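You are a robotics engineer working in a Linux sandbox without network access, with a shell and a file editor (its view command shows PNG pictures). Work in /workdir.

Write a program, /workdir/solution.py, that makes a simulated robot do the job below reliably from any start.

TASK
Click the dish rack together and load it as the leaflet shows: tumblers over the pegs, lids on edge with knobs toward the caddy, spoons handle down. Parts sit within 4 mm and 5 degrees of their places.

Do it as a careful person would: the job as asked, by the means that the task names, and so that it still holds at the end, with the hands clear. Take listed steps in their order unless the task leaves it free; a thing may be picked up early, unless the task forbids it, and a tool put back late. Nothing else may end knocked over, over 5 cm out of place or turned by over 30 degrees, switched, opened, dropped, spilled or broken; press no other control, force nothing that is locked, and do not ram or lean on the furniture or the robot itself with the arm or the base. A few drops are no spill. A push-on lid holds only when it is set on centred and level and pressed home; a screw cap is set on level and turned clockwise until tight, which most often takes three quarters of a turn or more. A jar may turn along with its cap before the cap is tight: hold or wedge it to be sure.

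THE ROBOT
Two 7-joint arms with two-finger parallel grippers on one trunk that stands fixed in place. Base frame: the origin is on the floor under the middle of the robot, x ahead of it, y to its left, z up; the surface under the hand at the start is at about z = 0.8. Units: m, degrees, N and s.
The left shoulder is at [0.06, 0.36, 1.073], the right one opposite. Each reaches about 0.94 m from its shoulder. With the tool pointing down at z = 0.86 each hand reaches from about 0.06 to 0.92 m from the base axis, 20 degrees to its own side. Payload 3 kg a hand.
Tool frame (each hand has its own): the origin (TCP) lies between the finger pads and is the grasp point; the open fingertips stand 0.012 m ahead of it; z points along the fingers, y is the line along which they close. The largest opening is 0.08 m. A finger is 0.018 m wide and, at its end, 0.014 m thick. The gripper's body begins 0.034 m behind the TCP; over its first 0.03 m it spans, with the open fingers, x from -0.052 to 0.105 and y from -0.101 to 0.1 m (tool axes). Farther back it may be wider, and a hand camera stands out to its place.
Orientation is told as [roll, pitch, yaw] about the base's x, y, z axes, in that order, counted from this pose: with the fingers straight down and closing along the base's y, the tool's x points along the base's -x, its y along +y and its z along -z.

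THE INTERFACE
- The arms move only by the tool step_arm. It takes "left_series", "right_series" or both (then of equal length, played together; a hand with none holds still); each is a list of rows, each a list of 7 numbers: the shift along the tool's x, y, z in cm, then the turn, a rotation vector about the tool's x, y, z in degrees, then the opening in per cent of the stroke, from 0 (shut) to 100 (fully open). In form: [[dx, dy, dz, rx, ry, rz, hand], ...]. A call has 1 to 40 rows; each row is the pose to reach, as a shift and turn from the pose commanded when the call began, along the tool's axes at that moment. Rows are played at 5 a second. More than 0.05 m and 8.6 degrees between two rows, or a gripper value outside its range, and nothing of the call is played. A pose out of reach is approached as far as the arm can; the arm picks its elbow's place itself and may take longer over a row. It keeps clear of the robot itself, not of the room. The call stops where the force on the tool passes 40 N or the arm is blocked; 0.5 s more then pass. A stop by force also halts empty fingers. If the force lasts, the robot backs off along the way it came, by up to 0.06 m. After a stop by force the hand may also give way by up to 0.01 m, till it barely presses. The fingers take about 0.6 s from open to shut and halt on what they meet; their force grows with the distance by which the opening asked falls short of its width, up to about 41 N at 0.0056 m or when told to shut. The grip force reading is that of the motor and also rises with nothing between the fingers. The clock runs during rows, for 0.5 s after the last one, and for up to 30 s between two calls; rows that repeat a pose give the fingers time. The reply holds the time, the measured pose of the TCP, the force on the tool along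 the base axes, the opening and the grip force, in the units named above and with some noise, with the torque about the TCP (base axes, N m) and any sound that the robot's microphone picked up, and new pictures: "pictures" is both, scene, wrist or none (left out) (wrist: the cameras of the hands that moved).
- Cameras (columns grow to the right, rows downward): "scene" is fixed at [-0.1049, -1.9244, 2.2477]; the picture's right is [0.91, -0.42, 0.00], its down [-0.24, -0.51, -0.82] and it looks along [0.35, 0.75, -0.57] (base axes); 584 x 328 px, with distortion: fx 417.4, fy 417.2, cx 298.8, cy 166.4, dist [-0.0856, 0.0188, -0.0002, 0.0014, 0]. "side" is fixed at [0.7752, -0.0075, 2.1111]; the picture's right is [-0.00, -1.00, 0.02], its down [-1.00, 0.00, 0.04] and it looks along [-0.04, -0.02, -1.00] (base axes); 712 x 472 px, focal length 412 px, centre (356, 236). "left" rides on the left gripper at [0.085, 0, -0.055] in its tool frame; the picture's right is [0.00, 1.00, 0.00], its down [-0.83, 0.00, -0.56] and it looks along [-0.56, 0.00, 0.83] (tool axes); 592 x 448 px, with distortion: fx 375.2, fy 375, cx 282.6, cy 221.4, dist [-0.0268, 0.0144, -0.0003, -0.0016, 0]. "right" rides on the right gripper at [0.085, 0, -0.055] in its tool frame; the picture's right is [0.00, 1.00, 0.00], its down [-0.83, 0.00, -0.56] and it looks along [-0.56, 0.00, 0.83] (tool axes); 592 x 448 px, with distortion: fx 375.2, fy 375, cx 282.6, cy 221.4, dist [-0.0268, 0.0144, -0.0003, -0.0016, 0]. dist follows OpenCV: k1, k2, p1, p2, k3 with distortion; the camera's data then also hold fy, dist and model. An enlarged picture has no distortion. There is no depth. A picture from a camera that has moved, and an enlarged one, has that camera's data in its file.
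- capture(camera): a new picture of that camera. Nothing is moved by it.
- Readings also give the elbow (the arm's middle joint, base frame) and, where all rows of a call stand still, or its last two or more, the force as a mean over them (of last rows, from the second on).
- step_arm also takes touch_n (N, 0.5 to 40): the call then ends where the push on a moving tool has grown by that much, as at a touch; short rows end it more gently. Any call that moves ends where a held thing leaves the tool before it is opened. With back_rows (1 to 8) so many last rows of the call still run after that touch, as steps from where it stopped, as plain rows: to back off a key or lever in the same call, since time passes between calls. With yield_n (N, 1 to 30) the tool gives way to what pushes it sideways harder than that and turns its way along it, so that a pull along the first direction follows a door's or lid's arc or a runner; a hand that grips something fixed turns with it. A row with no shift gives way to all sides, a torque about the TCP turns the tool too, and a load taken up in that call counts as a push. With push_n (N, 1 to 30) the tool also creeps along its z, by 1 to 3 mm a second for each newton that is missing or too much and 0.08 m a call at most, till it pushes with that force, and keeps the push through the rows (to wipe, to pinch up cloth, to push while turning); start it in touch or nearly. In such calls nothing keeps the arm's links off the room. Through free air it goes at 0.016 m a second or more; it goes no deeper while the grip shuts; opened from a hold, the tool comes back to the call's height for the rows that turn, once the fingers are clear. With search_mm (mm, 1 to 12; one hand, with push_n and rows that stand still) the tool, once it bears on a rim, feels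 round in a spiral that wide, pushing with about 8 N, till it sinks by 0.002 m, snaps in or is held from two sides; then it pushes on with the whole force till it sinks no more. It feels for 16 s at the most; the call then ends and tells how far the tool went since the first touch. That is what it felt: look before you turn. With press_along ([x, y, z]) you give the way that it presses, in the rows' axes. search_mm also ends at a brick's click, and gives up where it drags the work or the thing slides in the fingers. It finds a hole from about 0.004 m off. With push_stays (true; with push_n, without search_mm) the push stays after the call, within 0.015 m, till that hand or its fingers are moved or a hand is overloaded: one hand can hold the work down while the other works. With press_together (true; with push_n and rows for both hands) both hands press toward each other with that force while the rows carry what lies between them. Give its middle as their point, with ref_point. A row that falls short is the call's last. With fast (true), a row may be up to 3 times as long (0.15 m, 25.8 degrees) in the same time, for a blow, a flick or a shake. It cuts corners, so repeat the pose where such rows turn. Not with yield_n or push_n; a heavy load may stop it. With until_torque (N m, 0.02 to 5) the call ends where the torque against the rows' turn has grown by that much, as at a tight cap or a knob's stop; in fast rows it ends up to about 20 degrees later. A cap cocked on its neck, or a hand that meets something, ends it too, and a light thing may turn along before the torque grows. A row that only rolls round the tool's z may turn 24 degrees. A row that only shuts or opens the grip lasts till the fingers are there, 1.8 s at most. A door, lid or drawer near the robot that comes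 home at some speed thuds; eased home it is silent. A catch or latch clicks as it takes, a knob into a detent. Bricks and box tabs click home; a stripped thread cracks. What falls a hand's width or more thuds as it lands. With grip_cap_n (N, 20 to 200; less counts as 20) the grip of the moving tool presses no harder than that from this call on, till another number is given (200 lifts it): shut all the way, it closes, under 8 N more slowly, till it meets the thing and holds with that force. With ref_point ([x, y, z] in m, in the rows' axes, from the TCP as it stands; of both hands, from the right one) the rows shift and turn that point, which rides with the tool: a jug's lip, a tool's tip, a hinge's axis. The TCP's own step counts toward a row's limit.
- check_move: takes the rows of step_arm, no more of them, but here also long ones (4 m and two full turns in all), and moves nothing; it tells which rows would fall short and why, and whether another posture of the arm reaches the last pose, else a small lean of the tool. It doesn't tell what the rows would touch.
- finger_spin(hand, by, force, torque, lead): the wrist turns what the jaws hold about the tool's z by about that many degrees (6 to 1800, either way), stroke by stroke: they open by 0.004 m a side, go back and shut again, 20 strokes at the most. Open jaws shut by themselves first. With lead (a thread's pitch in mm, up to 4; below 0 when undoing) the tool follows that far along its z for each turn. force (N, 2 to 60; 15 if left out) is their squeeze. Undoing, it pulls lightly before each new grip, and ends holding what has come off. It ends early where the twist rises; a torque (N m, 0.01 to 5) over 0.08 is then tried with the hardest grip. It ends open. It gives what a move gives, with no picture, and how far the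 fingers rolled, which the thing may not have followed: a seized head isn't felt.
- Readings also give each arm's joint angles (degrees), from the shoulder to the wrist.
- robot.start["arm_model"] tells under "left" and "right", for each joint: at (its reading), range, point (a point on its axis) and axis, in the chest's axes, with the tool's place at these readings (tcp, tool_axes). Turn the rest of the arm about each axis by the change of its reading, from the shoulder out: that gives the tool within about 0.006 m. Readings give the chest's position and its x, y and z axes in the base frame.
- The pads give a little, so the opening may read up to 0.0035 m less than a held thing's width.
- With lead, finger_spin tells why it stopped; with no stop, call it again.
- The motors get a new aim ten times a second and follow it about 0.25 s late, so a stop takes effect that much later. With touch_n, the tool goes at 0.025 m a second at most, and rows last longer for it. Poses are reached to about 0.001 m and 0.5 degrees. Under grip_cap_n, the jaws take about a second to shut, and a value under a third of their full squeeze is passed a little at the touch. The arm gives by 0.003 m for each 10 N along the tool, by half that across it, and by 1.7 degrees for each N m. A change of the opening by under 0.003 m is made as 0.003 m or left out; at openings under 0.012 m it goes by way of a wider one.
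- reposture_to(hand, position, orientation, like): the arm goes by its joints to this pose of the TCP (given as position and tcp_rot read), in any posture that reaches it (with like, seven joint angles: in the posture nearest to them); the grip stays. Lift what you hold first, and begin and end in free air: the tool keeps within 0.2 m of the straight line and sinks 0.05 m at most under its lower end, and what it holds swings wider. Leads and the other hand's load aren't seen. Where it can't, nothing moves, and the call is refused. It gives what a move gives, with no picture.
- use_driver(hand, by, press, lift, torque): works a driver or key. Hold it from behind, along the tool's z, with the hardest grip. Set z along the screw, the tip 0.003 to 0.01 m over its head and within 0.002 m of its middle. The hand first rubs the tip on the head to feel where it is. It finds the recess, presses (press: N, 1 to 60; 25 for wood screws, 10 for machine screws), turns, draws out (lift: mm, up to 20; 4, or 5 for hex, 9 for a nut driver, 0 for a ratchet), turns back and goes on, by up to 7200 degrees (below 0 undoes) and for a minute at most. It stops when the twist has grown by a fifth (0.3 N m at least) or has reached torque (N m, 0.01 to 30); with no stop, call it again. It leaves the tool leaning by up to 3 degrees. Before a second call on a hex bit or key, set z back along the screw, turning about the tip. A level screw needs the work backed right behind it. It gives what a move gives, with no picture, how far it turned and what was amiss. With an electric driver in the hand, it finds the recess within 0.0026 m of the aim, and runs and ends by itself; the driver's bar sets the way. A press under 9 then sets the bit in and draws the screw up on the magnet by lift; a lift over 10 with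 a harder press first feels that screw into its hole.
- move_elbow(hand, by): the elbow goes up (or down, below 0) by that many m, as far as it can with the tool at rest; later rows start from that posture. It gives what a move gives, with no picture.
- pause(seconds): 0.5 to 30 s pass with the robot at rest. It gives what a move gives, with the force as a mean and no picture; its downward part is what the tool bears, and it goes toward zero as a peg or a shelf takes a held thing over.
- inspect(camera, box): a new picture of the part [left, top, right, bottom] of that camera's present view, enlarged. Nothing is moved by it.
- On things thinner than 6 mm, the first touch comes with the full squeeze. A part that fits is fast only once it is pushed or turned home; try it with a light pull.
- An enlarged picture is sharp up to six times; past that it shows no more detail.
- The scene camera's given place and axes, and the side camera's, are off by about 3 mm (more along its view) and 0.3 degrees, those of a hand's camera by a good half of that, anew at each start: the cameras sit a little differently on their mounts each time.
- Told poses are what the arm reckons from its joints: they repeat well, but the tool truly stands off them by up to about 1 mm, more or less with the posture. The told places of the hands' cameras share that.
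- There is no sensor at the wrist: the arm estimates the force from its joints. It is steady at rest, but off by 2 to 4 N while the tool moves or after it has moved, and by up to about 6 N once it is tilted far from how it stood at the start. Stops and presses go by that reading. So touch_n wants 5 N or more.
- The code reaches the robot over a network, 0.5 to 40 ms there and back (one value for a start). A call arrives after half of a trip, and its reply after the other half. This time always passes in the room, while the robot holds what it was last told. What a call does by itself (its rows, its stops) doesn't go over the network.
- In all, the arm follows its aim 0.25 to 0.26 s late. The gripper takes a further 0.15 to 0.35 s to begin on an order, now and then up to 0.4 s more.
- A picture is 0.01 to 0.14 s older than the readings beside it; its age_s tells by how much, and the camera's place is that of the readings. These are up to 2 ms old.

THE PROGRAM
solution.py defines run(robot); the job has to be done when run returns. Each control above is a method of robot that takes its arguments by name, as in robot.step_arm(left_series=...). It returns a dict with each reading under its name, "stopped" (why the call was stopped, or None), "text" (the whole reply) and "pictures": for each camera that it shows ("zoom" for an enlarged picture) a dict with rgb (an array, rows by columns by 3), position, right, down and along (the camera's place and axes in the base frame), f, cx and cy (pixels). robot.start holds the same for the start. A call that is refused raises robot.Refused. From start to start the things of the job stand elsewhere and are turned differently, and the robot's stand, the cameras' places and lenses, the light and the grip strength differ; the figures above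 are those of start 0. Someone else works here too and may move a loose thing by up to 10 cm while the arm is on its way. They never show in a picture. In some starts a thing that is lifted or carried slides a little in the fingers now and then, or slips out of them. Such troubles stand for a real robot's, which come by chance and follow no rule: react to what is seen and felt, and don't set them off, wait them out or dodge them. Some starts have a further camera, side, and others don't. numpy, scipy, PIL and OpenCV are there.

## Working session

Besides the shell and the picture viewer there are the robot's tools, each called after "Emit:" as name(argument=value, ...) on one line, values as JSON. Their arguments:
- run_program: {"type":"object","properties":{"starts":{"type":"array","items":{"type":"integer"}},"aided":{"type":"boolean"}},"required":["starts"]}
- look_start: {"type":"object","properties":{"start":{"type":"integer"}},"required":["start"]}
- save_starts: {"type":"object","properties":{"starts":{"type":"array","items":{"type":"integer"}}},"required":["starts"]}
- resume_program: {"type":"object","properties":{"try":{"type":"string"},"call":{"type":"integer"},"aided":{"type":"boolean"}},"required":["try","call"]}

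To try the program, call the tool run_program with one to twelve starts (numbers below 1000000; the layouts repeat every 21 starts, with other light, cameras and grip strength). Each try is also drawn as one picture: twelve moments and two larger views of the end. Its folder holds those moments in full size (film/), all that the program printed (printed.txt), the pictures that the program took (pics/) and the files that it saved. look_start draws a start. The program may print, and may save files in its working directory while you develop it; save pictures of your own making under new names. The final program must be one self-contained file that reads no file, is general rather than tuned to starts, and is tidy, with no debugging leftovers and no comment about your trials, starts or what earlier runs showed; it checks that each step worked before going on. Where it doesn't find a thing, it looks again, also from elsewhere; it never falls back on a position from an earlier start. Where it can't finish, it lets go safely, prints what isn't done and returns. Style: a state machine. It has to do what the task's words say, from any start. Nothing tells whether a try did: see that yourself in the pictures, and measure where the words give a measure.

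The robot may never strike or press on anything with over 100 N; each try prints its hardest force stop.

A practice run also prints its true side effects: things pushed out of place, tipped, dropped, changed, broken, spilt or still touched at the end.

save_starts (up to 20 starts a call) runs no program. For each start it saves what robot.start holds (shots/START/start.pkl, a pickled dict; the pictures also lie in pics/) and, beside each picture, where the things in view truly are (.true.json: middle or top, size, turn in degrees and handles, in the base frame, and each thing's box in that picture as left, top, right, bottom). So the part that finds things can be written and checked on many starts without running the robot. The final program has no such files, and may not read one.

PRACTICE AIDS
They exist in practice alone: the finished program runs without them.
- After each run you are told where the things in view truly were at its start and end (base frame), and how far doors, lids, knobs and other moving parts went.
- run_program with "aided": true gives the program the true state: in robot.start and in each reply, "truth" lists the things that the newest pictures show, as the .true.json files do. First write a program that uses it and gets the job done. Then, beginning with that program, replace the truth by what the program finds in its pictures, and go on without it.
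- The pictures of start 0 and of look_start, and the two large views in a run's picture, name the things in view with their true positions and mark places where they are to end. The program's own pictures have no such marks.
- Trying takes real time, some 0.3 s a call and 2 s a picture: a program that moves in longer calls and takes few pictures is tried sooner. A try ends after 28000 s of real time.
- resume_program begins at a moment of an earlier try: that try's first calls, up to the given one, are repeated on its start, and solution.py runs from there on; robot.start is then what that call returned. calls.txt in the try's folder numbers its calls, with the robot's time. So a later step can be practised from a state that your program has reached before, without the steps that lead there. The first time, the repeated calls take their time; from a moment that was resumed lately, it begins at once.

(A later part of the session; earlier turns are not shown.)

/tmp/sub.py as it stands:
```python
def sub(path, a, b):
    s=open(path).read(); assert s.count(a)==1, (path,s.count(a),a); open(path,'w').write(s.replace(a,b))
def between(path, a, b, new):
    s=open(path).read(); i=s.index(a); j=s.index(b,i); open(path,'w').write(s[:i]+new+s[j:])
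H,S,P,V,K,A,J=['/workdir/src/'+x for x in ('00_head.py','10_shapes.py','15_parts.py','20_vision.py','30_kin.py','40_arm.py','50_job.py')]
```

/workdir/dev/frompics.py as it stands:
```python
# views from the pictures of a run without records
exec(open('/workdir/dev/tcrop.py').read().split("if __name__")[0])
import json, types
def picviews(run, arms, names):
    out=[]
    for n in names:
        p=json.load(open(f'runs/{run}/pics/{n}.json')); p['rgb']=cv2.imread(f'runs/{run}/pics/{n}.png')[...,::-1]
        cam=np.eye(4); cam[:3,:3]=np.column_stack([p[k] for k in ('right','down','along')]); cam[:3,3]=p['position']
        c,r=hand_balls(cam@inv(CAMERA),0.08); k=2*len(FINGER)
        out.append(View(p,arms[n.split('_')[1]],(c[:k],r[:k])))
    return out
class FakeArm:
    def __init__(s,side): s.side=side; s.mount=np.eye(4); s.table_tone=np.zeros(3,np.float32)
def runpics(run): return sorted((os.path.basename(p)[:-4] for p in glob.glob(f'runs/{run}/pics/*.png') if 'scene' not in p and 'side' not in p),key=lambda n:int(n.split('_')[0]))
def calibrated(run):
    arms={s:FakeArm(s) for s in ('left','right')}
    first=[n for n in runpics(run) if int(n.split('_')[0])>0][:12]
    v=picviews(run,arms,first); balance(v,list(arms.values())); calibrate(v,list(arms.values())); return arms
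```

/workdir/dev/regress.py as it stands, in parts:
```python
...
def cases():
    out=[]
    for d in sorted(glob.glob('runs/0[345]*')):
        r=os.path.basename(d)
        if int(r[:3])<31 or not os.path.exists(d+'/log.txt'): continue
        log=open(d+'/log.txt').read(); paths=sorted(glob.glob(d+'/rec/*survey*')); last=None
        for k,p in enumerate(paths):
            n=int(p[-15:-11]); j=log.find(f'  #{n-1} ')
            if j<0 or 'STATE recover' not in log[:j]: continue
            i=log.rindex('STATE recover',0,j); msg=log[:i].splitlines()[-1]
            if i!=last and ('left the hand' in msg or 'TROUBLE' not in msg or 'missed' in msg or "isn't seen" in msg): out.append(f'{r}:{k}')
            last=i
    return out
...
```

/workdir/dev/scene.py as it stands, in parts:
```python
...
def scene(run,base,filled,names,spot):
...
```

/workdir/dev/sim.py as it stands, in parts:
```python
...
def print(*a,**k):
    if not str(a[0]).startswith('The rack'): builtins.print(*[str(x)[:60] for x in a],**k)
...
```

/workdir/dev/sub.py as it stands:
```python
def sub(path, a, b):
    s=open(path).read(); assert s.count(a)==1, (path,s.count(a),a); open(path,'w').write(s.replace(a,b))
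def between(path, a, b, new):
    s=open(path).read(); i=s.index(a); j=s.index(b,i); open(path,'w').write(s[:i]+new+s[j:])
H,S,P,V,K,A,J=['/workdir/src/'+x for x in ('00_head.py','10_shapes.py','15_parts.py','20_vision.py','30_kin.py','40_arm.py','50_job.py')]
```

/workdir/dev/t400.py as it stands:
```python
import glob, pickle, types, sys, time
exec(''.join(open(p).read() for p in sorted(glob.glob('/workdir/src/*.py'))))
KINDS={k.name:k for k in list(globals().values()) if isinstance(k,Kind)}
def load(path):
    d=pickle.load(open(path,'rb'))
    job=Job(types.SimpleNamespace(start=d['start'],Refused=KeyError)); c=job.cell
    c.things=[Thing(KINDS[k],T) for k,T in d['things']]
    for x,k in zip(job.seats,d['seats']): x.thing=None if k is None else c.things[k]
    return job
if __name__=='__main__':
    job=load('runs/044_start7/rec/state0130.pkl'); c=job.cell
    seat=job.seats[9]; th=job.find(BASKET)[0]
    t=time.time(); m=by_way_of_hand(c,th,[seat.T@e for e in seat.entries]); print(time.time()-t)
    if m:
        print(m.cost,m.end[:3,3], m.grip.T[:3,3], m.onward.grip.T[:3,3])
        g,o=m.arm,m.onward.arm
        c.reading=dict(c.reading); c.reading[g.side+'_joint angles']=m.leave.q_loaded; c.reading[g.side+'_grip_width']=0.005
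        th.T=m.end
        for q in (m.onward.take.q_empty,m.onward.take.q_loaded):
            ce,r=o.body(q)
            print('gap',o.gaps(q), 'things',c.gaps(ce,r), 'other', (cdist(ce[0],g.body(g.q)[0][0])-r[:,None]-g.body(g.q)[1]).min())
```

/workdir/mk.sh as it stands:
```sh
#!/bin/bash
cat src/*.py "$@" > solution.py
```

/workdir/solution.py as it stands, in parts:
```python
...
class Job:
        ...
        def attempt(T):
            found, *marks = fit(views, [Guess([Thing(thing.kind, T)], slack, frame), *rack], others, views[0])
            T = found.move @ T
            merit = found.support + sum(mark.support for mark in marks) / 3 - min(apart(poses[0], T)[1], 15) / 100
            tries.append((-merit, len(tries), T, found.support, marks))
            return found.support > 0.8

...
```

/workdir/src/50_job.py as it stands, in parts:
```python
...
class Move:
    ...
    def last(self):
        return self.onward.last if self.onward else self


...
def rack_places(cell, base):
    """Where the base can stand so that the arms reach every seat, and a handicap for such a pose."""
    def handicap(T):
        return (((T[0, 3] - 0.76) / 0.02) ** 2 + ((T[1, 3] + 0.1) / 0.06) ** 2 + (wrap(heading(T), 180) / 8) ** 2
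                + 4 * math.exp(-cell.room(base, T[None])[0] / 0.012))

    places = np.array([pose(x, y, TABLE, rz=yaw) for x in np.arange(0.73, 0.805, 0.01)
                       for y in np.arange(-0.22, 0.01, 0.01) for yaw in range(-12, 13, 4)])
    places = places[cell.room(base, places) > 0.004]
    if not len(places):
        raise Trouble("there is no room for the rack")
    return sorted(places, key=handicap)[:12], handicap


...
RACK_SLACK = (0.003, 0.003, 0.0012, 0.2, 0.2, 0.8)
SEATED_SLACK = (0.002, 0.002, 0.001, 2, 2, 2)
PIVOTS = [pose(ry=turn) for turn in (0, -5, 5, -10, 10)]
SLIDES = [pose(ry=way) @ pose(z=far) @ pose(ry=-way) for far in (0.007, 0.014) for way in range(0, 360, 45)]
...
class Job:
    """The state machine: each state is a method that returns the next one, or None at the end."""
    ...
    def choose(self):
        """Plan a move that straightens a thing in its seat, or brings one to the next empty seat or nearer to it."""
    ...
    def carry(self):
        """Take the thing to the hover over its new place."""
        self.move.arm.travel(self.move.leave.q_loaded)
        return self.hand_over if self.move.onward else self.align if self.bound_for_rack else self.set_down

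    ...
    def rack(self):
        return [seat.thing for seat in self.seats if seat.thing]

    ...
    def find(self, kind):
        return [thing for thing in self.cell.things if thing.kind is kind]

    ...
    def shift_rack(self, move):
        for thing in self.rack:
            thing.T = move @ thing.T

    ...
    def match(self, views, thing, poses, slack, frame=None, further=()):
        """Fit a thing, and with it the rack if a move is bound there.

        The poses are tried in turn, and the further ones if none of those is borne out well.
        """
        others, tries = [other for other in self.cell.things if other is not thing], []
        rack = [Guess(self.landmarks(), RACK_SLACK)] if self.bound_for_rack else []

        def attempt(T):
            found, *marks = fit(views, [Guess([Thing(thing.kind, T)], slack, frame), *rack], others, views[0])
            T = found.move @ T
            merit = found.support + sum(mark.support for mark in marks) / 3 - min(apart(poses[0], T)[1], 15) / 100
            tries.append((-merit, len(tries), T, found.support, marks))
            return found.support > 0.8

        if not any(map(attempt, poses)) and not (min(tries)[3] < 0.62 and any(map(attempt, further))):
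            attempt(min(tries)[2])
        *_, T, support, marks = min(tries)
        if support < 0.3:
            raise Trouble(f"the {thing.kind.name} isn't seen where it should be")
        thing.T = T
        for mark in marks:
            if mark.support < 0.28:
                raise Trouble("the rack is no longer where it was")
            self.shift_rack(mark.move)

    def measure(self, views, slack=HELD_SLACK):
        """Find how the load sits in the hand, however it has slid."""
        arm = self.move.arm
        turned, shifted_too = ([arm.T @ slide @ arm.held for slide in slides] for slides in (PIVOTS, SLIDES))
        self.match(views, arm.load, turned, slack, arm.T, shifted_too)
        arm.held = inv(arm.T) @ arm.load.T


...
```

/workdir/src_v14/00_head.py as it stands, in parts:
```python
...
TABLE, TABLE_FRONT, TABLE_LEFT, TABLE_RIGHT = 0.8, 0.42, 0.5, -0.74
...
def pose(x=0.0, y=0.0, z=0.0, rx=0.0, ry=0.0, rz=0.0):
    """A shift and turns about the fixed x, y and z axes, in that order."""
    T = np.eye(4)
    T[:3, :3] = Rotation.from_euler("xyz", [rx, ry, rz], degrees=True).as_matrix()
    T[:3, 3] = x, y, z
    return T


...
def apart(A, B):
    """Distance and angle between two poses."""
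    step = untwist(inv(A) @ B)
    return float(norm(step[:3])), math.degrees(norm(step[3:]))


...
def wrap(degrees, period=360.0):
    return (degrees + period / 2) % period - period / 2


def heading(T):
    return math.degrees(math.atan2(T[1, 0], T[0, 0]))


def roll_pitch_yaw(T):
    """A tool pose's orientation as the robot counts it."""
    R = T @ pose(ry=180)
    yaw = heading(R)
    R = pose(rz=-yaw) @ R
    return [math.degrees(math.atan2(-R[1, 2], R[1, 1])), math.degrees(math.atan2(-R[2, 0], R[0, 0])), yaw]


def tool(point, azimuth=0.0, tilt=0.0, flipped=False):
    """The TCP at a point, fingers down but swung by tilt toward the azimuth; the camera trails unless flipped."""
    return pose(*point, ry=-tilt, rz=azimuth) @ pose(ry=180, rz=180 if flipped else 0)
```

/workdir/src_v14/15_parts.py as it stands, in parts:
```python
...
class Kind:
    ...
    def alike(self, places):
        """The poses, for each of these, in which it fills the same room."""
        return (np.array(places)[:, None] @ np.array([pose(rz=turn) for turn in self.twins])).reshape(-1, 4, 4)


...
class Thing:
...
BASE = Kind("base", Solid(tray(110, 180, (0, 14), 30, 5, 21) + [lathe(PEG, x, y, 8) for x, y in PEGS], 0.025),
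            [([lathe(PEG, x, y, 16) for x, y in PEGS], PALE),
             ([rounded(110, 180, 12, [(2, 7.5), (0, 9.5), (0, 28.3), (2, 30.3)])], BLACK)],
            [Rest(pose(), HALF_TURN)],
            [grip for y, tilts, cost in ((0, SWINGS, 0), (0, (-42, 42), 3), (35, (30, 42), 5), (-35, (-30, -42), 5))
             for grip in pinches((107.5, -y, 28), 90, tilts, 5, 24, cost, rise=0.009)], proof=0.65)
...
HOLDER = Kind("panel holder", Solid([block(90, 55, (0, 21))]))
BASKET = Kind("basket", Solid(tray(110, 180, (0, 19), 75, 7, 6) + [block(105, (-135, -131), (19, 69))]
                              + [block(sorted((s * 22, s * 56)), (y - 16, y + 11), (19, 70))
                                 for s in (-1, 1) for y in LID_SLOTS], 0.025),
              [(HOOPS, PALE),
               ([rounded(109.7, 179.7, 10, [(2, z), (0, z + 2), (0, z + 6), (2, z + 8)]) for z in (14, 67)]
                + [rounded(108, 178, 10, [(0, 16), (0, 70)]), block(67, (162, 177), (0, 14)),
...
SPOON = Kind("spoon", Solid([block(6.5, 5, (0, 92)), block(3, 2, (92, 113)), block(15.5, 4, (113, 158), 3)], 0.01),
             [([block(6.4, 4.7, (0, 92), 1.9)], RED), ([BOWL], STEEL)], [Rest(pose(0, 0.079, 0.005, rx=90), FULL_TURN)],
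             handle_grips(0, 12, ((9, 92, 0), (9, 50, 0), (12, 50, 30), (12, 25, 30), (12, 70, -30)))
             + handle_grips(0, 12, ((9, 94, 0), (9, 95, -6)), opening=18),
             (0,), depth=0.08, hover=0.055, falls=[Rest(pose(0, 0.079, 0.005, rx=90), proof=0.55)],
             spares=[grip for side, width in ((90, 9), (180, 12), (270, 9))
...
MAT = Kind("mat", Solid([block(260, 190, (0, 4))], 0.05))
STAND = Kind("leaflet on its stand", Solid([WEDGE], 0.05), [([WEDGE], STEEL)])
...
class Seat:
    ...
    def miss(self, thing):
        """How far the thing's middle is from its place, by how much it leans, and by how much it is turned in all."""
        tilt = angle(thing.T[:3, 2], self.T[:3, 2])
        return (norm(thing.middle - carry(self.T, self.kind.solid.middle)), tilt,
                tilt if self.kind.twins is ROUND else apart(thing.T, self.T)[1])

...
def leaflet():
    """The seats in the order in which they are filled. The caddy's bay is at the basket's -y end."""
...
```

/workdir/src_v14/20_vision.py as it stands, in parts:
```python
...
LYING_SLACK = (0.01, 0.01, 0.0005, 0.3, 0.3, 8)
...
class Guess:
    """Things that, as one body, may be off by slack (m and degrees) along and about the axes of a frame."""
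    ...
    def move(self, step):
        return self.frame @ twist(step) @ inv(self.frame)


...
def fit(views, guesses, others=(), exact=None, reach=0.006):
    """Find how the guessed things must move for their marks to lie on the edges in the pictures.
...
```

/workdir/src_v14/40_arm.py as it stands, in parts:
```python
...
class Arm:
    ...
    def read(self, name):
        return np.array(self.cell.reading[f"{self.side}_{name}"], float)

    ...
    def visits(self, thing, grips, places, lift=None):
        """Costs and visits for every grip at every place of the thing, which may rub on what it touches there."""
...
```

View /workdir/v/c.png

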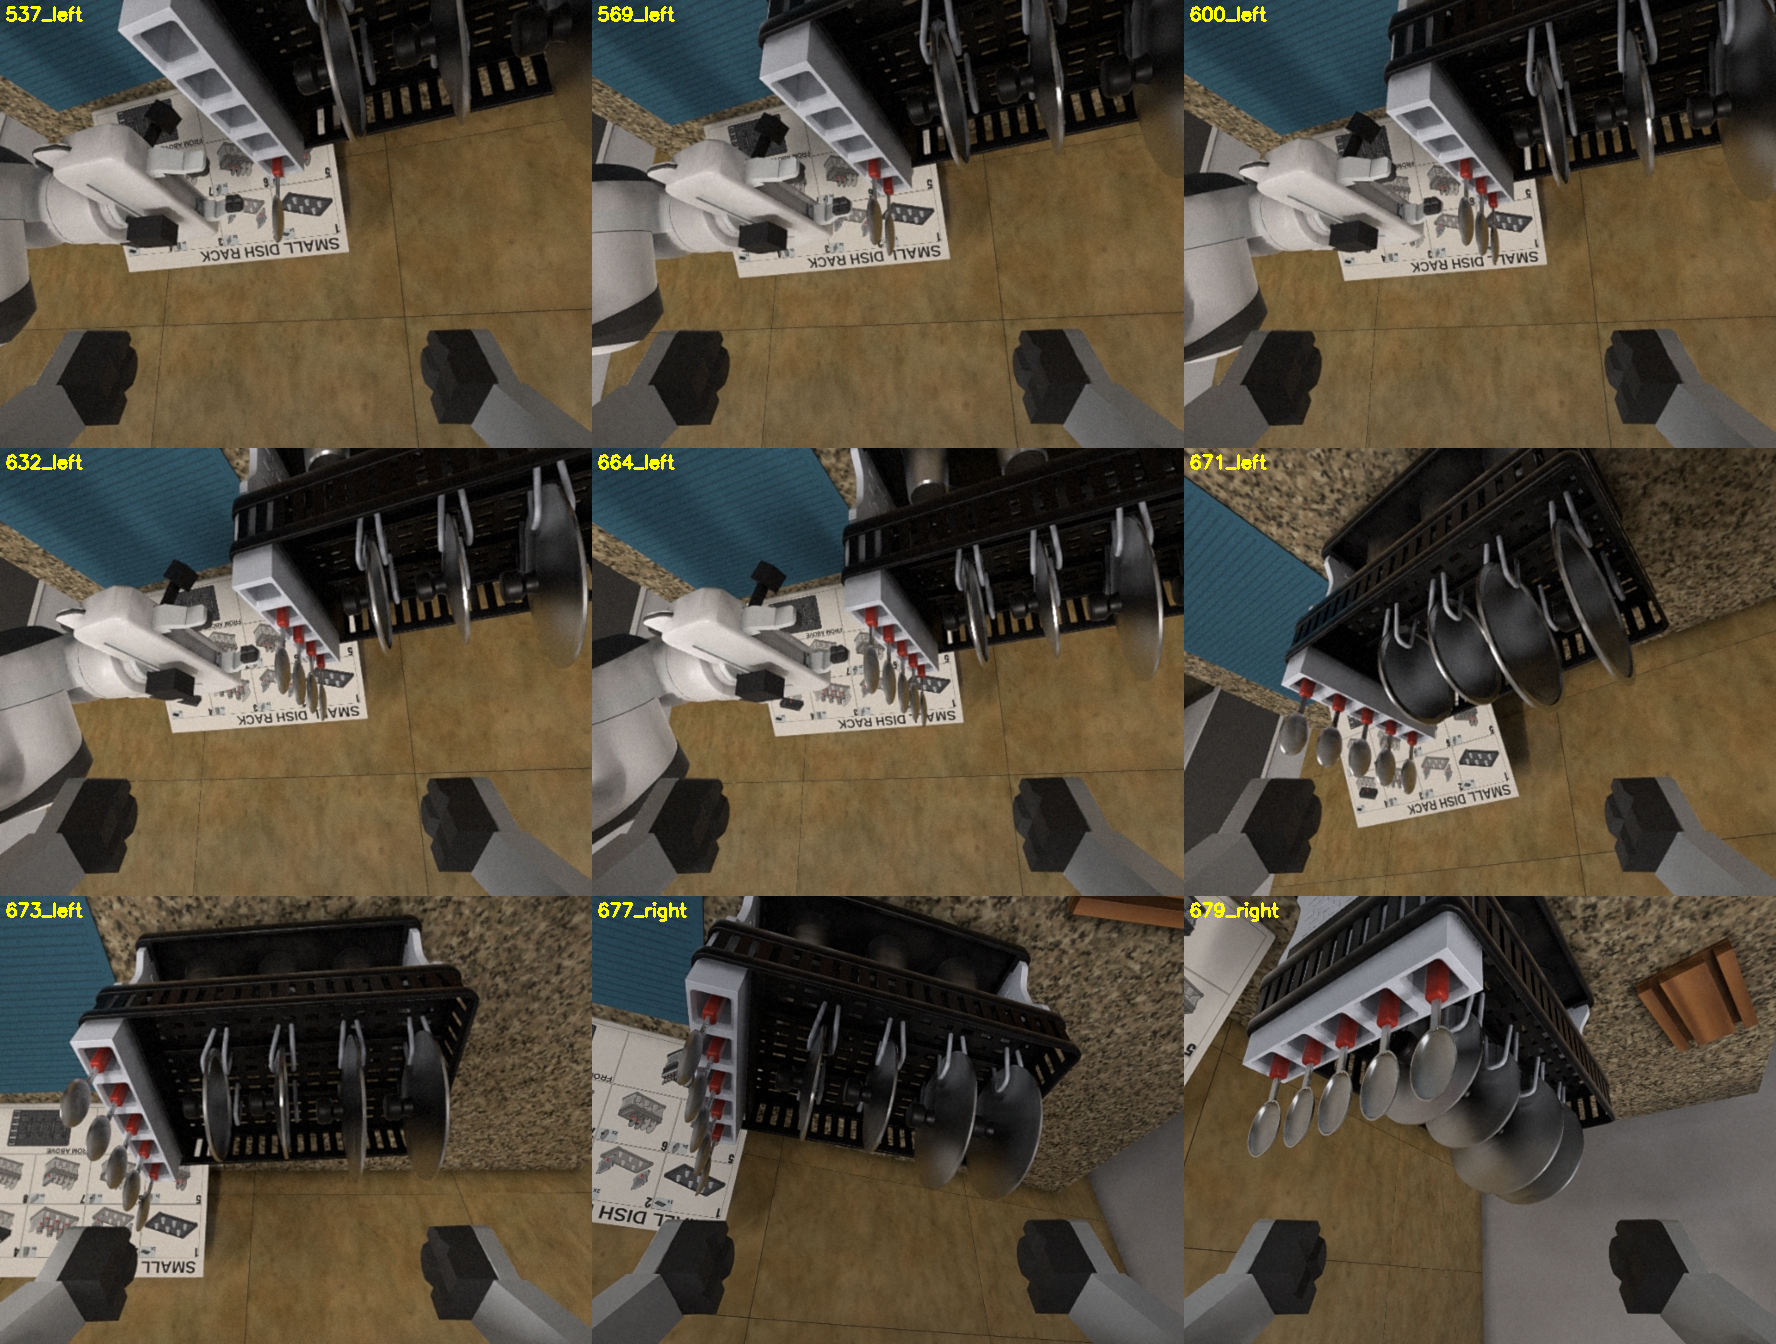

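```bash
cd /workdir && cat > dev/t442.py <<'E'
exec(open('/workdir/dev/scene.py').read())
run='065_start364'; arms=calibrated(run)
rv=picviews(run,arms,['671_left','673_left','677_right','679_right'])
res=[]
for x in np.arange(0.74,0.79,0.01):
  for y in np.arange(-0.14,-0.06,0.02):
    for yaw in (-4,0,4):
        b=Thing(BASKET,pose(x,y,TABLE+0.142,rz=yaw)); m,=fit(rv[1:3],[Guess([b],LYING_SLACK)],[],reach=0.016); res.append((m.support,len(res),m.move@b.T))
s,_,T=max(res); b=Thing(BASKET,T); m,=fit(rv,[Guess([b],RACK_SLACK)],[],rv[0]); b.T=m.move@b.T; print(m.support,R1(b.T[:3,3]),heading(b.T))
seats=leaflet(); seats[0].thing=Thing(BASE,b.T@pose(z=-0.142))
for s in seats[1:]: s.thing=Thing(s.kind,s.T)
job=Job.__new__(Job); job.seats=seats; job.move=None; job.cell=types.SimpleNamespace(things=job.rack)
pickle.dump(seats[0].thing.T,open('/tmp/b364.pkl','wb'))
def show(views,ss):
    for s in ss:
        th=s.thing
        try: job.match(views,th,[s.T,*(s.T@l for l in s.leans)],SEATED_SLACK)
        except Trouble as e: print('  ',s.name,e); continue
        D=inv(s.T)@th.T
        print('  ',s.name,np.round(s.miss(th),4),R1(carry(D,th.kind.solid.middle)-th.kind.solid.middle),np.round(roll_pitch_yaw(D@inv(tool((0,0,0),0,0)) if 0 else D),1) if 0 else np.round(Rotation.from_matrix(D[:3,:3]).as_rotvec(degrees=True),1))
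show(rv,[s for s in seats if s.roomy])
for k,names in enumerate((['536_right','537_left'],['568_right','569_left'],['599_right','600_left'],['631_right','632_left'],['663_right','664_left'])):
    print(names); job.cell.things=job.rack[:16+k]; show(picviews(run,arms,names),seats[15:16])
E
python3 dev/t442.py
```

```text
0.4324235216633127 [770.4 -90.0 942.7] 3.873625424087124
   lid 1 [0.003 1.819 1.819] [0.2 -1.5 2.4] [ 1.8  0.1 -0.1]
   lid 2 [0.002 0.894 0.894] [-0.4 -0.6 1.9] [ 0.9 -0.2 -0. ]
   lid 3 [0.001 0.28  0.28 ] [0.2 -0.4 1.0] [ 0.2  0.2 -0.1]
   lid 4 [0.002 0.445 0.445] [0.2 -0.8 1.5] [ 0.4  0.1 -0. ]
   spoon 1 [0.002 0.899 2.668] [2.0 1.0 -0.6] [-0.2  0.9 -2.5]
   spoon 2 [0.002 0.471 0.526] [1.9 -0.6 -0.7] [ 0.  -0.5  0.2]
   spoon 3 [0.001 0.501 0.501] [0.8 -0.7 -0.8] [ 0.1 -0.5  0. ]
   spoon 4 [0.002 0.504 0.55 ] [1.7 -0.8 -1.1] [-0.2 -0.5  0.2]
   spoon 5 [0.003 0.281 0.431] [2.4 0.3 -1.4] [-0.2 -0.1 -0.3]
['536_right', '537_left']
   spoon 1 [0.002 0.392 3.695] [1.9 1.1 0.9] [ 0.  -0.4 -3.7]
['568_right', '569_left']
   spoon 1 [0.002 0.481 0.681] [2.1 0.0 -0.7] [-0.4 -0.2 -0.5]
['599_right', '600_left']
   spoon 1 [0.002 0.98  1.897] [2.2 0.2 -0.6] [-1.  -0.1 -1.6]
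['631_right', '632_left']
   spoon 1 [0.002 0.547 2.455] [1.2 1.0 -0.1] [-0.5  0.1 -2.4]
['663_right', '664_left']
   spoon 1 [0.007 4.803 4.805] [6.9 -0.2 -0.3] [ 0.4  4.8 -0.1]
```

```bash
cd /workdir && cat > dev/t443.py <<'E'
exec(open('/workdir/dev/scene.py').read())
run='065_start364'; arms=calibrated(run)
rv=picviews(run,arms,['671_left','673_left','677_right','679_right'])
rng=np.random.default_rng(0)
B=pickle.load(open('/tmp/b364.pkl','rb'))
for k in range(10):
    seats=leaflet(); seats[0].thing=Thing(BASE,B@pose(*rng.normal(0,0.001,2),0,rz=rng.normal(0,0.3)))
    for s in seats[1:]: s.thing=Thing(s.kind,s.T)
    job=Job.__new__(Job); job.seats=seats; job.move=None; job.cell=types.SimpleNamespace(things=job.rack)
    m=fit(rv,[Guess([seats[9].thing],RACK_SLACK)],job.cell.things,rv[0])[0]; job.shift_rack(m.move)
    print('basket',round(m.support,2),R1(seats[9].thing.T[:3,3]),round(heading(seats[9].thing.T),2),end=' ')
    s=seats[15]; th=s.thing; th.T=s.T@pose(*rng.normal(0,0.001,2),0,rz=rng.normal(-3,3),rx=rng.normal(0,1),ry=rng.normal(0,1))
    job.match(rv,th,[th.T,*(s.T@l for l in s.leans)],SEATED_SLACK); D=inv(s.T)@th.T
    print(s.name,np.round(s.miss(th),4),R1(carry(D,th.kind.solid.middle)-th.kind.solid.middle),np.round(Rotation.from_matrix(D[:3,:3]).as_rotvec(degrees=True),1), round(fit(rv,[Guess([th],SEATED_SLACK)],job.cell.things,rv[0])[0].support,2))
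E
python3 dev/t443.py
```

```text
basket 0.7 [770.4 -89.9 942.7] 3.91 spoon 1 [0.002 0.711 2.804] [2.1 1.2 -0.6] [-0.1  0.7 -2.7] 0.75
basket 0.7 [770.4 -89.9 942.6] 3.9 spoon 1 [0.003 0.711 6.58 ] [2.5 1.2 -0.9] [ 0.1 -0.7 -6.5] 0.84
basket 0.7 [770.4 -89.9 942.6] 3.9 spoon 1 [0.002 0.496 2.892] [2.0 1.1 -0.6] [-0.   0.5 -2.8] 0.76
basket 0.69 [770.4 -89.9 942.6] 3.9 spoon 1 [0.003 0.352 4.16 ] [2.5 1.2 -0.8] [ 0.1  0.3 -4.1] 0.77
basket 0.69 [770.4 -89.9 942.6] 3.91 spoon 1 [0.003 0.519 6.043] [2.8 1.0 -0.8] [ 0.2 -0.5 -6. ] 0.84
basket 0.69 [770.4 -89.9 942.7] 3.91 spoon 1 [0.003 0.667 6.442] [3.0 0.9 -0.8] [ 0.1 -0.7 -6.4] 0.85
basket 0.68 [770.4 -89.9 942.7] 3.9 spoon 1 [0.002 0.501 2.9  ] [2.1 1.1 -0.6] [-0.   0.5 -2.9] 0.75
basket 0.68 [770.4 -89.9 942.7] 3.9 spoon 1 [0.003 0.218 4.332] [2.6 1.2 -0.9] [ 0.1  0.2 -4.3] 0.8
basket 0.7 [770.4 -89.9 942.6] 3.92 spoon 1 [0.003 0.604 9.479] [2.5 1.0 -0.6] [-0.1 -0.6 -9.5] 0.86
basket 0.7 [770.4 -89.9 942.6] 3.91 spoon 1 [0.002 0.786 2.757] [2.1 1.1 -0.5] [-0.1  0.8 -2.6] 0.75
```

```bash
cd /workdir && cat > dev/t444.py <<'E'
exec(open('/workdir/dev/t400.py').read().split("if __name__")[0])
import glob
path=sorted(glob.glob('runs/042_start7/rec/state*') or glob.glob('runs/044_start7/rec/state*'))[0]
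print(path)
job=load(sorted(glob.glob(sys.argv[1]+'/rec/state*'))[0]); c=job.cell
keep=[t for t in c.things if t.kind in (MAT,STAND,HOLDER)]
print([(t.kind.name,np.round(t.T[:2,3],3),round(heading(t.T))) for t in keep])
for yaw in (-8,-4,0,4,8):
    print('yaw',yaw)
    for x in (0.74,0.75,0.76,0.77,0.78):
        row=[]
        for y in (-0.16,-0.13,-0.10,-0.07,-0.04):
            seats=leaflet(); seats[0].thing=Thing(BASE,pose(x,y,TABLE,rz=yaw))
            for s in seats[1:15]: s.thing=Thing(s.kind,s.T)
            c.things=keep+[s.thing for s in seats[:15]]; s=seats[15]; th=Thing(SPOON,s.T)
            cost=np.minimum(*[a.visits(th,SPOON.grips,np.array([s.T@e for e in s.entries]))[0].min(0) for a in c.arms])
            ok=np.flatnonzero(np.isfinite(cost))
            row.append('%4.0f/%3.1f'%(-apart(s.entries[ok[0]],pose())[1],cost[ok[0]]) if len(ok) else '  ------')
        print('  x',x,*row)
E
ls runs | grep -E "start(7|28|49|70|112|217|322|343|364)$"; python3 dev/t444.py runs/044_start7
```

```text
022_start7
028_start7
031_start7
038_start7
040_start217
044_start7
045_start322
060_start343
065_start364
runs/044_start7/rec/state0030.pkl
[('mat', array([ 0.689, -0.518]), 2), ('leaflet on its stand', array([ 0.98 , -0.215]), 0), ('panel holder', array([0.509, 0.179]), 104)]
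yaw -8
  x 0.74   -0/2.3   -0/2.2   -0/2.2   -0/2.2   -0/2.2
  x 0.75   -0/2.3   -0/2.3   -0/2.3   -0/2.2   -0/2.2
  x 0.76   -0/2.4   -0/2.3   -0/2.3   -0/2.3   -0/2.3
  x 0.77   -0/2.4   -0/2.4   -0/2.3   -0/2.3   -0/2.3
  x 0.78   -0/2.6   -0/2.5   -0/2.4   -0/2.4   -0/2.4
yaw -4
  x 0.74   -0/2.4   -0/2.4   -0/2.3   -0/2.3   -0/2.3
  x 0.75   -0/2.5   -0/2.4   -0/2.4   -0/2.4   -0/2.3
  x 0.76   -0/2.7   -0/2.6   -0/2.5   -0/2.4   -0/2.4
  x 0.77   -0/3.1   -0/2.8   -0/2.6   -0/2.6   -0/2.5
  x 0.78   -2/3.2   -0/3.2   -0/2.9   -0/2.8   -0/2.7
yaw 0
  x 0.74   -0/3.0   -0/2.7   -0/2.6   -0/2.5   -0/2.5
  x 0.75   -2/3.0   -0/3.1   -0/2.8   -0/2.7   -0/2.6
  x 0.76   -4/3.1   -2/3.2   -0/3.3   -0/3.0   -0/2.9
  x 0.77  -10/2.6   -4/3.2   -2/3.5   -2/3.1   -0/3.5
  x 0.78  -10/2.8  -10/2.7   -4/3.6   -4/3.2   -2/3.7
yaw 4
  x 0.74  -10/2.5   -4/3.0   -2/3.2   -0/3.7   -0/3.2
  x 0.75  -10/2.7  -10/2.6   -4/3.3   -2/3.8   -2/3.3
  x 0.76  -10/3.1  -10/2.8  -10/2.7   -4/4.0   -4/3.5
  x 0.77  -20/4.0  -10/3.3  -10/3.0  -10/2.8  -10/2.8
  x 0.78  -20/4.2  -20/4.1  -10/3.8  -10/3.4  -10/3.2
yaw 8
  x 0.74  -10/4.1  -10/3.0  -10/2.8  -10/2.7  -10/2.7
  x 0.75  -20/4.1  -20/4.0  -10/3.3  -10/3.1  -10/2.9
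  x 0.76  -20/4.2  -20/4.1  -20/4.1  -10/4.2  -10/3.7
  x 0.77  -20/4.4  -20/4.3  -20/4.2  -20/4.2  -20/4.2
  x 0.78  -20/5.0  -20/4.6  -20/4.5  -20/4.4  -20/4.3
```

```bash
cd /workdir && cat > dev/t445.py <<'E'
exec(open('/workdir/dev/t400.py').read().split("if __name__")[0])
import glob
job=load(sorted(glob.glob(sys.argv[1]+'/rec/state*'))[0]); c=job.cell
keep=[t for t in c.things if t.kind in (MAT,STAND,HOLDER)]
print([s.name for s in leaflet()[1:]])
for yaw in map(int,sys.argv[2:]):
    print('yaw',yaw)
    for x in (0.74,0.76,0.78):
        for y in (-0.14,-0.10,-0.06):
            row=[]
            seats=leaflet(); seats[0].thing=Thing(BASE,pose(x,y,TABLE,rz=yaw))
            for k,s in enumerate(seats[1:],1):
                c.things=keep+[s.thing for s in seats[:k]]; th=Thing(s.kind,s.T)
                goals=s.kind.alike([s.T@e for e in s.entries[:3]])
                cost=min(a.visits(th,s.kind.grips,goals)[0].min() for a in c.arms)
                row.append('%4.1f'%cost); s.thing=th
            print('  ',x,'%5.2f'%y,*row,flush=True)
E
export OMP_NUM_THREADS=1; python3 dev/t445.py runs/044_start7 -8 -4 > /tmp/a1.txt & cd /workdir; OMP_NUM_THREADS=1 python3 dev/t445.py runs/044_start7 0 4 > /tmp/a2.txt; wait; cat /tmp/a1.txt /tmp/a2.txt
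```

```text
['end panel 1', 'end panel 2', 'tumbler 1', 'tumbler 2', 'tumbler 3', 'tumbler 4', 'tumbler 5', 'tumbler 6', 'basket', 'lid 1', 'lid 2', 'lid 3', 'lid 4', 'caddy', 'spoon 1', 'spoon 2', 'spoon 3', 'spoon 4', 'spoon 5']
yaw -8
   0.74 -0.14  0.4  0.3  0.7  0.5  1.2  0.8  0.4  1.3  0.2  0.8  0.7  2.0  1.7  0.4  2.2  2.2  2.1  2.1  2.2
   0.74 -0.10  0.4  0.3  0.8  0.5  1.3  0.8  0.4  1.4  0.2  0.9  0.7  2.1  1.7  0.4  2.2  2.2  2.1  2.1  2.2
   0.74 -0.06  0.4  0.3  1.0  0.6  1.5  0.8  0.4  1.2  0.3  1.0  0.8  2.1  1.7  0.4  2.2  2.2  2.2  2.2  2.2
   0.76 -0.14  0.5  0.3  0.9  0.6  1.3  0.8  0.4  1.3  0.3  0.8  0.7  2.1  1.7  0.4  2.3  2.2  2.1  2.1  2.1
   0.76 -0.10  0.4  0.3  1.0  0.6  1.5  0.8  0.4  1.3  0.3  0.9  0.8  2.1  1.7  0.4  2.2  2.2  2.1  2.1  2.2
   0.76 -0.06  0.4  0.3  1.5  0.8  1.7  0.8  0.5  1.4  0.3  1.0  0.8  2.1  1.7  0.4  2.2  2.2  2.2  2.2  2.2
   0.78 -0.14  0.7  0.3  1.1  0.7  1.5  0.8  0.5  1.3  0.3  0.9  0.8  2.1  1.7  0.4  2.4  2.2  2.2  2.1  2.1
   0.78 -0.10  0.5  0.3  1.6  0.9  1.7  0.8  0.5  1.3  0.3  1.0  0.8  2.1  1.7  0.4  2.3  2.2  2.2  2.1  2.1
   0.78 -0.06  0.5  0.3  3.3  1.1  2.0  0.8  0.5  1.4  0.3  1.2  0.9  2.2  1.8  0.4  2.3  2.2  2.2  2.2  2.2
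yaw -4
   0.74 -0.14  0.4  0.3  0.7  0.5  1.2  0.8  0.4  1.2  0.2  0.8  0.6  2.0  1.7  0.4  2.3  2.2  2.1  2.1  2.1
   0.74 -0.10  0.4  0.3  0.8  0.5  1.3  0.8  0.4  1.3  0.2  0.8  0.7  2.0  1.7  0.4  2.3  2.2  2.1  2.1  2.1
   0.74 -0.06  0.4  0.3  1.0  0.6  1.4  0.8  0.4  1.3  0.3  0.9  0.8  2.1  1.7  0.4  2.2  2.2  2.1  2.1  2.2
   0.76 -0.14  0.5  0.3  0.9  0.6  1.3  0.8  0.4  1.2  0.2  0.8  0.7  2.1  1.7  0.4  2.4  2.2  2.1  2.1  2.1
   0.76 -0.10  0.4  0.3  1.0  0.7  1.4  0.8  0.4  1.3  0.3  0.9  0.8  2.1  1.7  0.4  2.4  2.2  2.1  2.1  2.1
   0.76 -0.06  0.4  0.3  1.4  0.8  1.6  0.8  0.5  1.3  0.3  1.0  0.8  2.1  1.7  0.4  2.3  2.2  2.2  2.1  2.1
   0.78 -0.14  0.6  0.3  1.1  0.8  1.5  0.8  0.5  1.2  0.3  0.9  0.8  2.1  1.7  0.4  2.7  2.3  2.2  2.1  2.1
   0.78 -0.10  0.5  0.3  1.4  0.9  1.7  0.8  0.5  1.2  0.3  0.9  0.8  2.1  1.8  0.4  2.5  2.3  2.2  2.1  2.1
   0.78 -0.06  0.4  0.3  2.0  1.1  1.9  0.8  0.5  1.3  0.3  1.1  0.9  2.2  1.8  0.4  2.5  2.2  2.2  2.1  2.1
['end panel 1', 'end panel 2', 'tumbler 1', 'tumbler 2', 'tumbler 3', 'tumbler 4', 'tumbler 5', 'tumbler 6', 'basket', 'lid 1', 'lid 2', 'lid 3', 'lid 4', 'caddy', 'spoon 1', 'spoon 2', 'spoon 3', 'spoon 4', 'spoon 5']
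yaw 0
   0.74 -0.14  0.4  0.3  0.7  0.5  1.1  0.8  0.4  1.2  0.2  0.7  0.6  2.0  1.7  0.4  2.5  2.2  2.1  2.1  2.1
   0.74 -0.10  0.4  0.3  0.8  0.6  1.2  0.8  0.4  1.2  0.2  0.8  0.7  2.0  1.7  0.4  2.4  2.2  2.1  2.1  2.1
   0.74 -0.06  0.3  0.3  1.0  0.6  1.4  0.8  0.4  1.2  0.3  0.9  0.7  2.1  1.7  0.4  2.4  2.2  2.1  2.1  2.1
   0.76 -0.14  0.4  0.3  0.8  0.6  1.3  0.8  0.4  1.1  0.2  0.8  0.7  2.1  1.7  0.4  2.9  2.3  2.2  2.1  2.1
   0.76 -0.10  0.4  0.3  1.0  0.7  1.4  0.8  0.4  1.2  0.3  0.8  0.7  2.1  1.7  0.4  2.6  2.3  2.2  2.1  2.1
   0.76 -0.06  0.4  0.3  1.3  0.8  1.6  0.8  0.5  1.2  0.3  0.9  0.8  2.1  1.7  0.4  2.6  2.3  2.2  2.1  2.1
   0.78 -0.14  0.5  0.3  1.0  0.8  1.6  0.8  0.4  1.1  0.3  0.8  0.8  2.1  1.8  0.5  inf  2.5  2.2  2.1  2.1
   0.78 -0.10  0.4  0.3  1.3  0.9  1.8  0.8  0.5  1.2  0.3  0.9  0.8  2.2  1.8  0.5  3.6  2.4  2.2  2.1  2.1
   0.78 -0.06  0.4  0.3  1.6  1.2  1.9  0.8  0.5  1.2  0.3  1.0  0.8  2.2  1.8  0.5  3.1  2.4  2.2  2.1  2.1
yaw 4
   0.74 -0.14  0.4  0.3  0.7  0.5  1.1  0.8  0.4  1.1  0.2  0.7  0.6  2.0  1.7  0.4  3.2  2.3  2.2  2.1  2.1
   0.74 -0.10  0.4  0.3  0.8  0.6  1.2  0.8  0.4  1.1  0.2  0.8  0.7  2.0  1.7  0.4  2.8  2.3  2.2  2.1  2.1
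   0.74 -0.06  0.3  0.3  0.9  0.7  1.4  0.8  0.4  1.2  0.3  0.8  0.7  2.1  1.7  0.4  2.7  2.3  2.2  2.1  2.1
   0.76 -0.14  0.4  0.3  0.8  0.6  1.3  0.8  0.4  1.1  0.2  0.8  0.7  2.1  1.7  0.4  inf  2.6  2.2  2.1  2.1
   0.76 -0.10  0.4  0.3  0.9  0.7  1.5  0.8  0.4  1.1  0.3  0.8  0.7  2.1  1.8  0.4  inf  2.5  2.2  2.1  2.1
   0.76 -0.06  0.4  0.3  1.2  0.9  1.7  0.8  0.5  1.2  0.3  0.9  0.8  2.1  1.8  0.5  3.8  2.4  2.2  2.1  2.1
   0.78 -0.14  0.5  0.3  1.0  0.8  1.7  0.8  0.4  1.1  0.3  0.8  0.8  2.2  1.9  0.5  inf  3.3  2.4  2.2  2.1
   0.78 -0.10  0.4  0.3  1.2  0.9  1.8  0.8  0.5  1.1  0.3  0.9  0.8  2.2  1.9  0.5  inf  2.8  2.3  2.2  2.1
   0.78 -0.06  0.4  0.3  1.5  1.2  1.9  0.8  0.5  1.2  0.3  1.0  0.8  2.3  1.9  0.6  inf  2.7  2.3  2.2  2.1
```

```bash
cd /workdir && cat > dev/t446.py <<'E'
exec(open('/workdir/dev/t400.py').read().split("if __name__")[0])
import glob,re
seen={}
for d in sorted(glob.glob('runs/0[345]*')):
    st=sorted(glob.glob(d+'/rec/state*'))
    if st and int(st[0][-8:-4])<40 and int(d[5:8])<46: seen[int(d.split('start')[1])%21]=st[0]
for k in sorted(seen):
    try: job=load(seen[k])
    except KeyError as e: print(k,'KeyError',e); continue
    c=job.cell
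    if not job.find(STAND): c.things.append(Thing(STAND, job.find(MAT)[0].T @ pose(0.29, 0.34)))
    nxt=job.choose(); m=job.move; T=m.last.end
    seats=leaflet(); seats[0].thing=Thing(BASE,pose(*T[:3,3],rz=wrap(heading(T),180)))
    room=c.room(job.find(BASE)[0],T[None])[0]
    for s in seats[1:15]: s.thing=Thing(s.kind,s.T)
    c.things=[t for t in c.things if t.kind in (MAT,STAND,HOLDER)]+[s.thing for s in seats[:15]]; s=seats[15]; th=Thing(SPOON,s.T)
    cost=np.minimum(*[a.visits(th,SPOON.grips,np.array([s.T@e for e in s.entries]))[0].min(0) for a in c.arms]); ok=np.flatnonzero(np.isfinite(cost))
    print(k,np.round(T[:2,3],3),round(wrap(heading(T),180)),'cost %.1f'%m.cost,m.arm.side,'PARK'*job.parks,'room %.0f'%(room*1000),'spoon1 %4.0f/%3.1f'%(-apart(s.entries[ok[0]],pose())[1],cost[ok[0]]),flush=True)
E
export OMP_NUM_THREADS=1; python3 dev/t446.py > /tmp/a1.txt 2>&1; cat > /tmp/e2.py <<'E'
exec(open('/workdir/dev/sub.py').read())
sub(J,'''        return (((T[0, 3] - 0.76) / 0.02) ** 2 + ((T[1, 3] + 0.1) / 0.06) ** 2 + (wrap(heading(T), 180) / 8) ** 2
''','''        return (((T[0, 3] - 0.76) / 0.02) ** 2 + ((T[1, 3] + 0.1) / 0.06) ** 2 + (wrap(heading(T) + 4, 180) / 6) ** 2
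''')
sub(J,'for yaw in range(-12, 13, 4)])','for yaw in range(-16, 13, 4)])')
E
python3 /tmp/e2.py; python3 dev/t446.py > /tmp/a2.txt 2>&1; paste /tmp/a1.txt /tmp/a2.txt
```

```text
0 [ 0.76 -0.02] -4 cost 7.3 left  room 16 spoon1   -0/2.4	0 [ 0.76 -0.02] -4 cost 7.0 left  room 16 spoon1   -0/2.4
1 [ 0.76 -0.07] -4 cost 4.2 right  room 18 spoon1   -0/2.4	1 [ 0.76 -0.07] -4 cost 3.9 right  room 18 spoon1   -0/2.4
2 [ 0.76 -0.08] 0 cost 1.2 right  room 32 spoon1   -0/3.1	2 [ 0.76 -0.08] -4 cost 1.3 right  room 29 spoon1   -0/2.5
3 [ 0.76 -0.1 ] 0 cost 1.0 right  room 40 spoon1   -0/3.4	3 [ 0.76 -0.1 ] -4 cost 1.0 right  room 40 spoon1   -0/2.5
4 [ 0.76 -0.11] 0 cost 1.3 right  room 28 spoon1   -0/3.6	4 [ 0.76 -0.11] -4 cost 1.1 right  room 37 spoon1   -0/2.5
5 [ 0.77 -0.05] 0 cost 4.4 right  room 21 spoon1   -0/3.6	5 [ 0.76 -0.05] -4 cost 4.4 left  room 15 spoon1   -0/2.4
6 [ 0.76 -0.11] 0 cost 5.6 right  room 26 spoon1   -0/3.6	6 [ 0.77 -0.11] -4 cost 5.7 right  room 32 spoon1   -0/2.7
7 [ 0.77 -0.09] 8 cost 4.5 right  room 20 spoon1  -20/4.2	7 [ 0.78 -0.1 ] 0 cost 5.4 right  room 14 spoon1   -4/3.6
8 [ 0.76 -0.09] 0 cost 1.1 right  room 34 spoon1   -0/3.2	8 [ 0.76 -0.08] -4 cost 1.1 right  room 39 spoon1   -0/2.5
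9 [ 0.77 -0.09] -4 cost 1.8 right  room 28 spoon1   -0/2.6	9 [ 0.77 -0.09] -4 cost 1.6 right  room 28 spoon1   -0/2.6
10 [ 0.76 -0.06] 4 cost 3.1 right  room 27 spoon1   -4/3.8	10 [ 0.76 -0.05] -4 cost 3.5 right  room 22 spoon1   -0/2.4
11 [ 0.76 -0.1 ] 0 cost 1.0 right  room 39 spoon1   -0/3.3	11 [ 0.76 -0.1 ] -4 cost 1.1 right  room 33 spoon1   -0/2.5
12 [ 0.76 -0.05] 0 cost 2.0 right  room 27 spoon1   -0/2.9	12 [ 0.76 -0.05] -4 cost 2.2 right  room 22 spoon1   -0/2.4
13 [ 0.76 -0.03] 0 cost 2.9 right  room 22 spoon1   -0/2.9	13 [ 0.76 -0.02] -4 cost 3.2 right  room 25 spoon1   -0/2.4
14 [ 0.77 -0.12] 0 cost 1.7 right  room 25 spoon1   -4/3.1	14 [ 0.77 -0.12] -4 cost 1.8 right  room 23 spoon1   -0/2.7
15 [ 0.76 -0.14] 0 cost 1.5 right  room 34 spoon1   -2/3.3	15 [ 0.76 -0.14] -4 cost 1.5 right  room 37 spoon1   -0/2.6
16 [ 0.76 -0.11] 0 cost 1.1 right  room 35 spoon1   -0/3.6	16 [ 0.76 -0.1 ] -4 cost 1.0 right  room 38 spoon1   -0/2.5
17 [ 0.76 -0.09] 0 cost 1.0 right  room 40 spoon1   -0/3.2	17 [ 0.76 -0.1 ] -4 cost 1.0 right  room 39 spoon1   -0/2.5
18 [ 0.77 -0.1 ] 0 cost 2.0 right  room 18 spoon1   -2/3.5	18 [ 0.77 -0.1 ] -4 cost 1.8 right  room 22 spoon1   -0/2.6
19 [ 0.78 -0.08] 0 cost 3.6 right  room 14 spoon1   -4/3.3	19 [ 0.78 -0.07] -4 cost 3.9 right  room 14 spoon1   -0/2.8
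20 [ 0.76 -0.09] 0 cost 1.1 right  room 33 spoon1   -0/3.2	20 [ 0.76 -0.09] -4 cost 1.1 right  room 35 spoon1   -0/2.5
```

```bash
cd /workdir && cat > /tmp/e3.py <<'E'
exec(open('/workdir/dev/sub.py').read())
sub(J,'''        turned, shifted_too = ([arm.T @ slide @ arm.held for slide in slides] for slides in (PIVOTS, SLIDES))
        self.match(views, arm.load, turned, slack, arm.T, shifted_too)
''','''        pivoted, slid = ([arm.T @ slip @ arm.held for slip in slips] for slips in (PIVOTS, SLIDES))
        self.match(views, arm.load, pivoted, slack, arm.T, slid)
''')
sub(J,'''        if not any(map(attempt, poses)) and not (min(tries)[3] < 0.62 and any(map(attempt, further))):
            attempt(min(tries)[2])
''','''        sure = any(map(attempt, poses))
        if min(tries)[3] < 0.62:
            sure = any(map(attempt, further))
        if not sure:
            attempt(min(tries)[2])
''')
E
python3 /tmp/e3.py; diff -r src_v14 src; awk 'length>120' src/*.py; ./mk.sh; python3 -c "import ast;ast.parse(open('solution.py').read())"; python3 -m pyflakes solution.py 2>&1 | head; cp -r src src_v15; cp solution.py sol_v15.py
```

```text
diff -r src_v14/50_job.py src/50_job.py
185c185
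<         return (((T[0, 3] - 0.76) / 0.02) ** 2 + ((T[1, 3] + 0.1) / 0.06) ** 2 + (wrap(heading(T), 180) / 8) ** 2
---
>         return (((T[0, 3] - 0.76) / 0.02) ** 2 + ((T[1, 3] + 0.1) / 0.06) ** 2 + (wrap(heading(T) + 4, 180) / 6) ** 2
189c189
<                        for y in np.arange(-0.22, 0.01, 0.01) for yaw in range(-12, 13, 4)])
---
>                        for y in np.arange(-0.22, 0.01, 0.01) for yaw in range(-16, 13, 4)])
210a211,212
> PIVOTS = [pose(ry=turn) for turn in (0, -5, 5, -10, 10)]
> SLIDES = [pose(ry=way) @ pose(z=far) @ pose(ry=-way) for far in (0.007, 0.014) for way in range(0, 360, 45)]
638,639c640,644
<     def match(self, views, thing, poses, slack, frame=None):
<         """Fit a thing, trying these poses in turn, and with it the rack if a move is bound there."""
---
>     def match(self, views, thing, poses, slack, frame=None, further=()):
>         """Fit a thing, and with it the rack if a move is bound there.
> 
>         The poses are tried in turn, and the further ones if none of those is borne out well.
>         """
650c655,658
<         if not any(attempt(T) for T in poses):
---
>         sure = any(map(attempt, poses))
>         if min(tries)[3] < 0.62:
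>             sure = any(map(attempt, further))
>         if not sure:
664c672,673
<         self.match(views, arm.load, [arm.T @ pose(ry=slide) @ arm.held for slide in (0, -5, 5, -10, 10)], slack, arm.T)
---
>         pivoted, slid = ([arm.T @ slip @ arm.held for slip in slips] for slips in (PIVOTS, SLIDES))
>         self.match(views, arm.load, pivoted, slack, arm.T, slid)
python3.13: No module named pyflakes
```

```bash
cd /workdir && OMP_NUM_THREADS=1 timeout 300 python3 dev/t441.py lid 6 | tail -7
```

```text
061_start346/rec/0197_align_lid.pkl 9 342 -0 | 5.6mm 1.2° 2s 0.0mm 0.0° 7s
054_start338/rec/0244_align_lid.pkl 7 152 5 | 0.1mm 0.1° 3s 0.1mm 0.1° 3s
054_start329/rec/0399_align_lid.pkl 9 10 4 | 6.4mm 5.9° 2s 0.1mm 0.1° 9s
061_start344/rec/0271_align_lid.pkl 7 284 -3 | 0.1mm 0.0° 2s 0.5mm 0.1° 8s
042_start20/rec/0615_align_lid.pkl 5 145 -5 | 0.0mm 0.0° 2s 0.0mm 0.0° 2s
064_start345/rec/0409_align_lid.pkl 12 101 -0 | 0.1mm 0.0° 2s 0.0mm 0.1° 8s
lid [{'BAD': 2, 'ok': 4}, {'ok': 6}]
```

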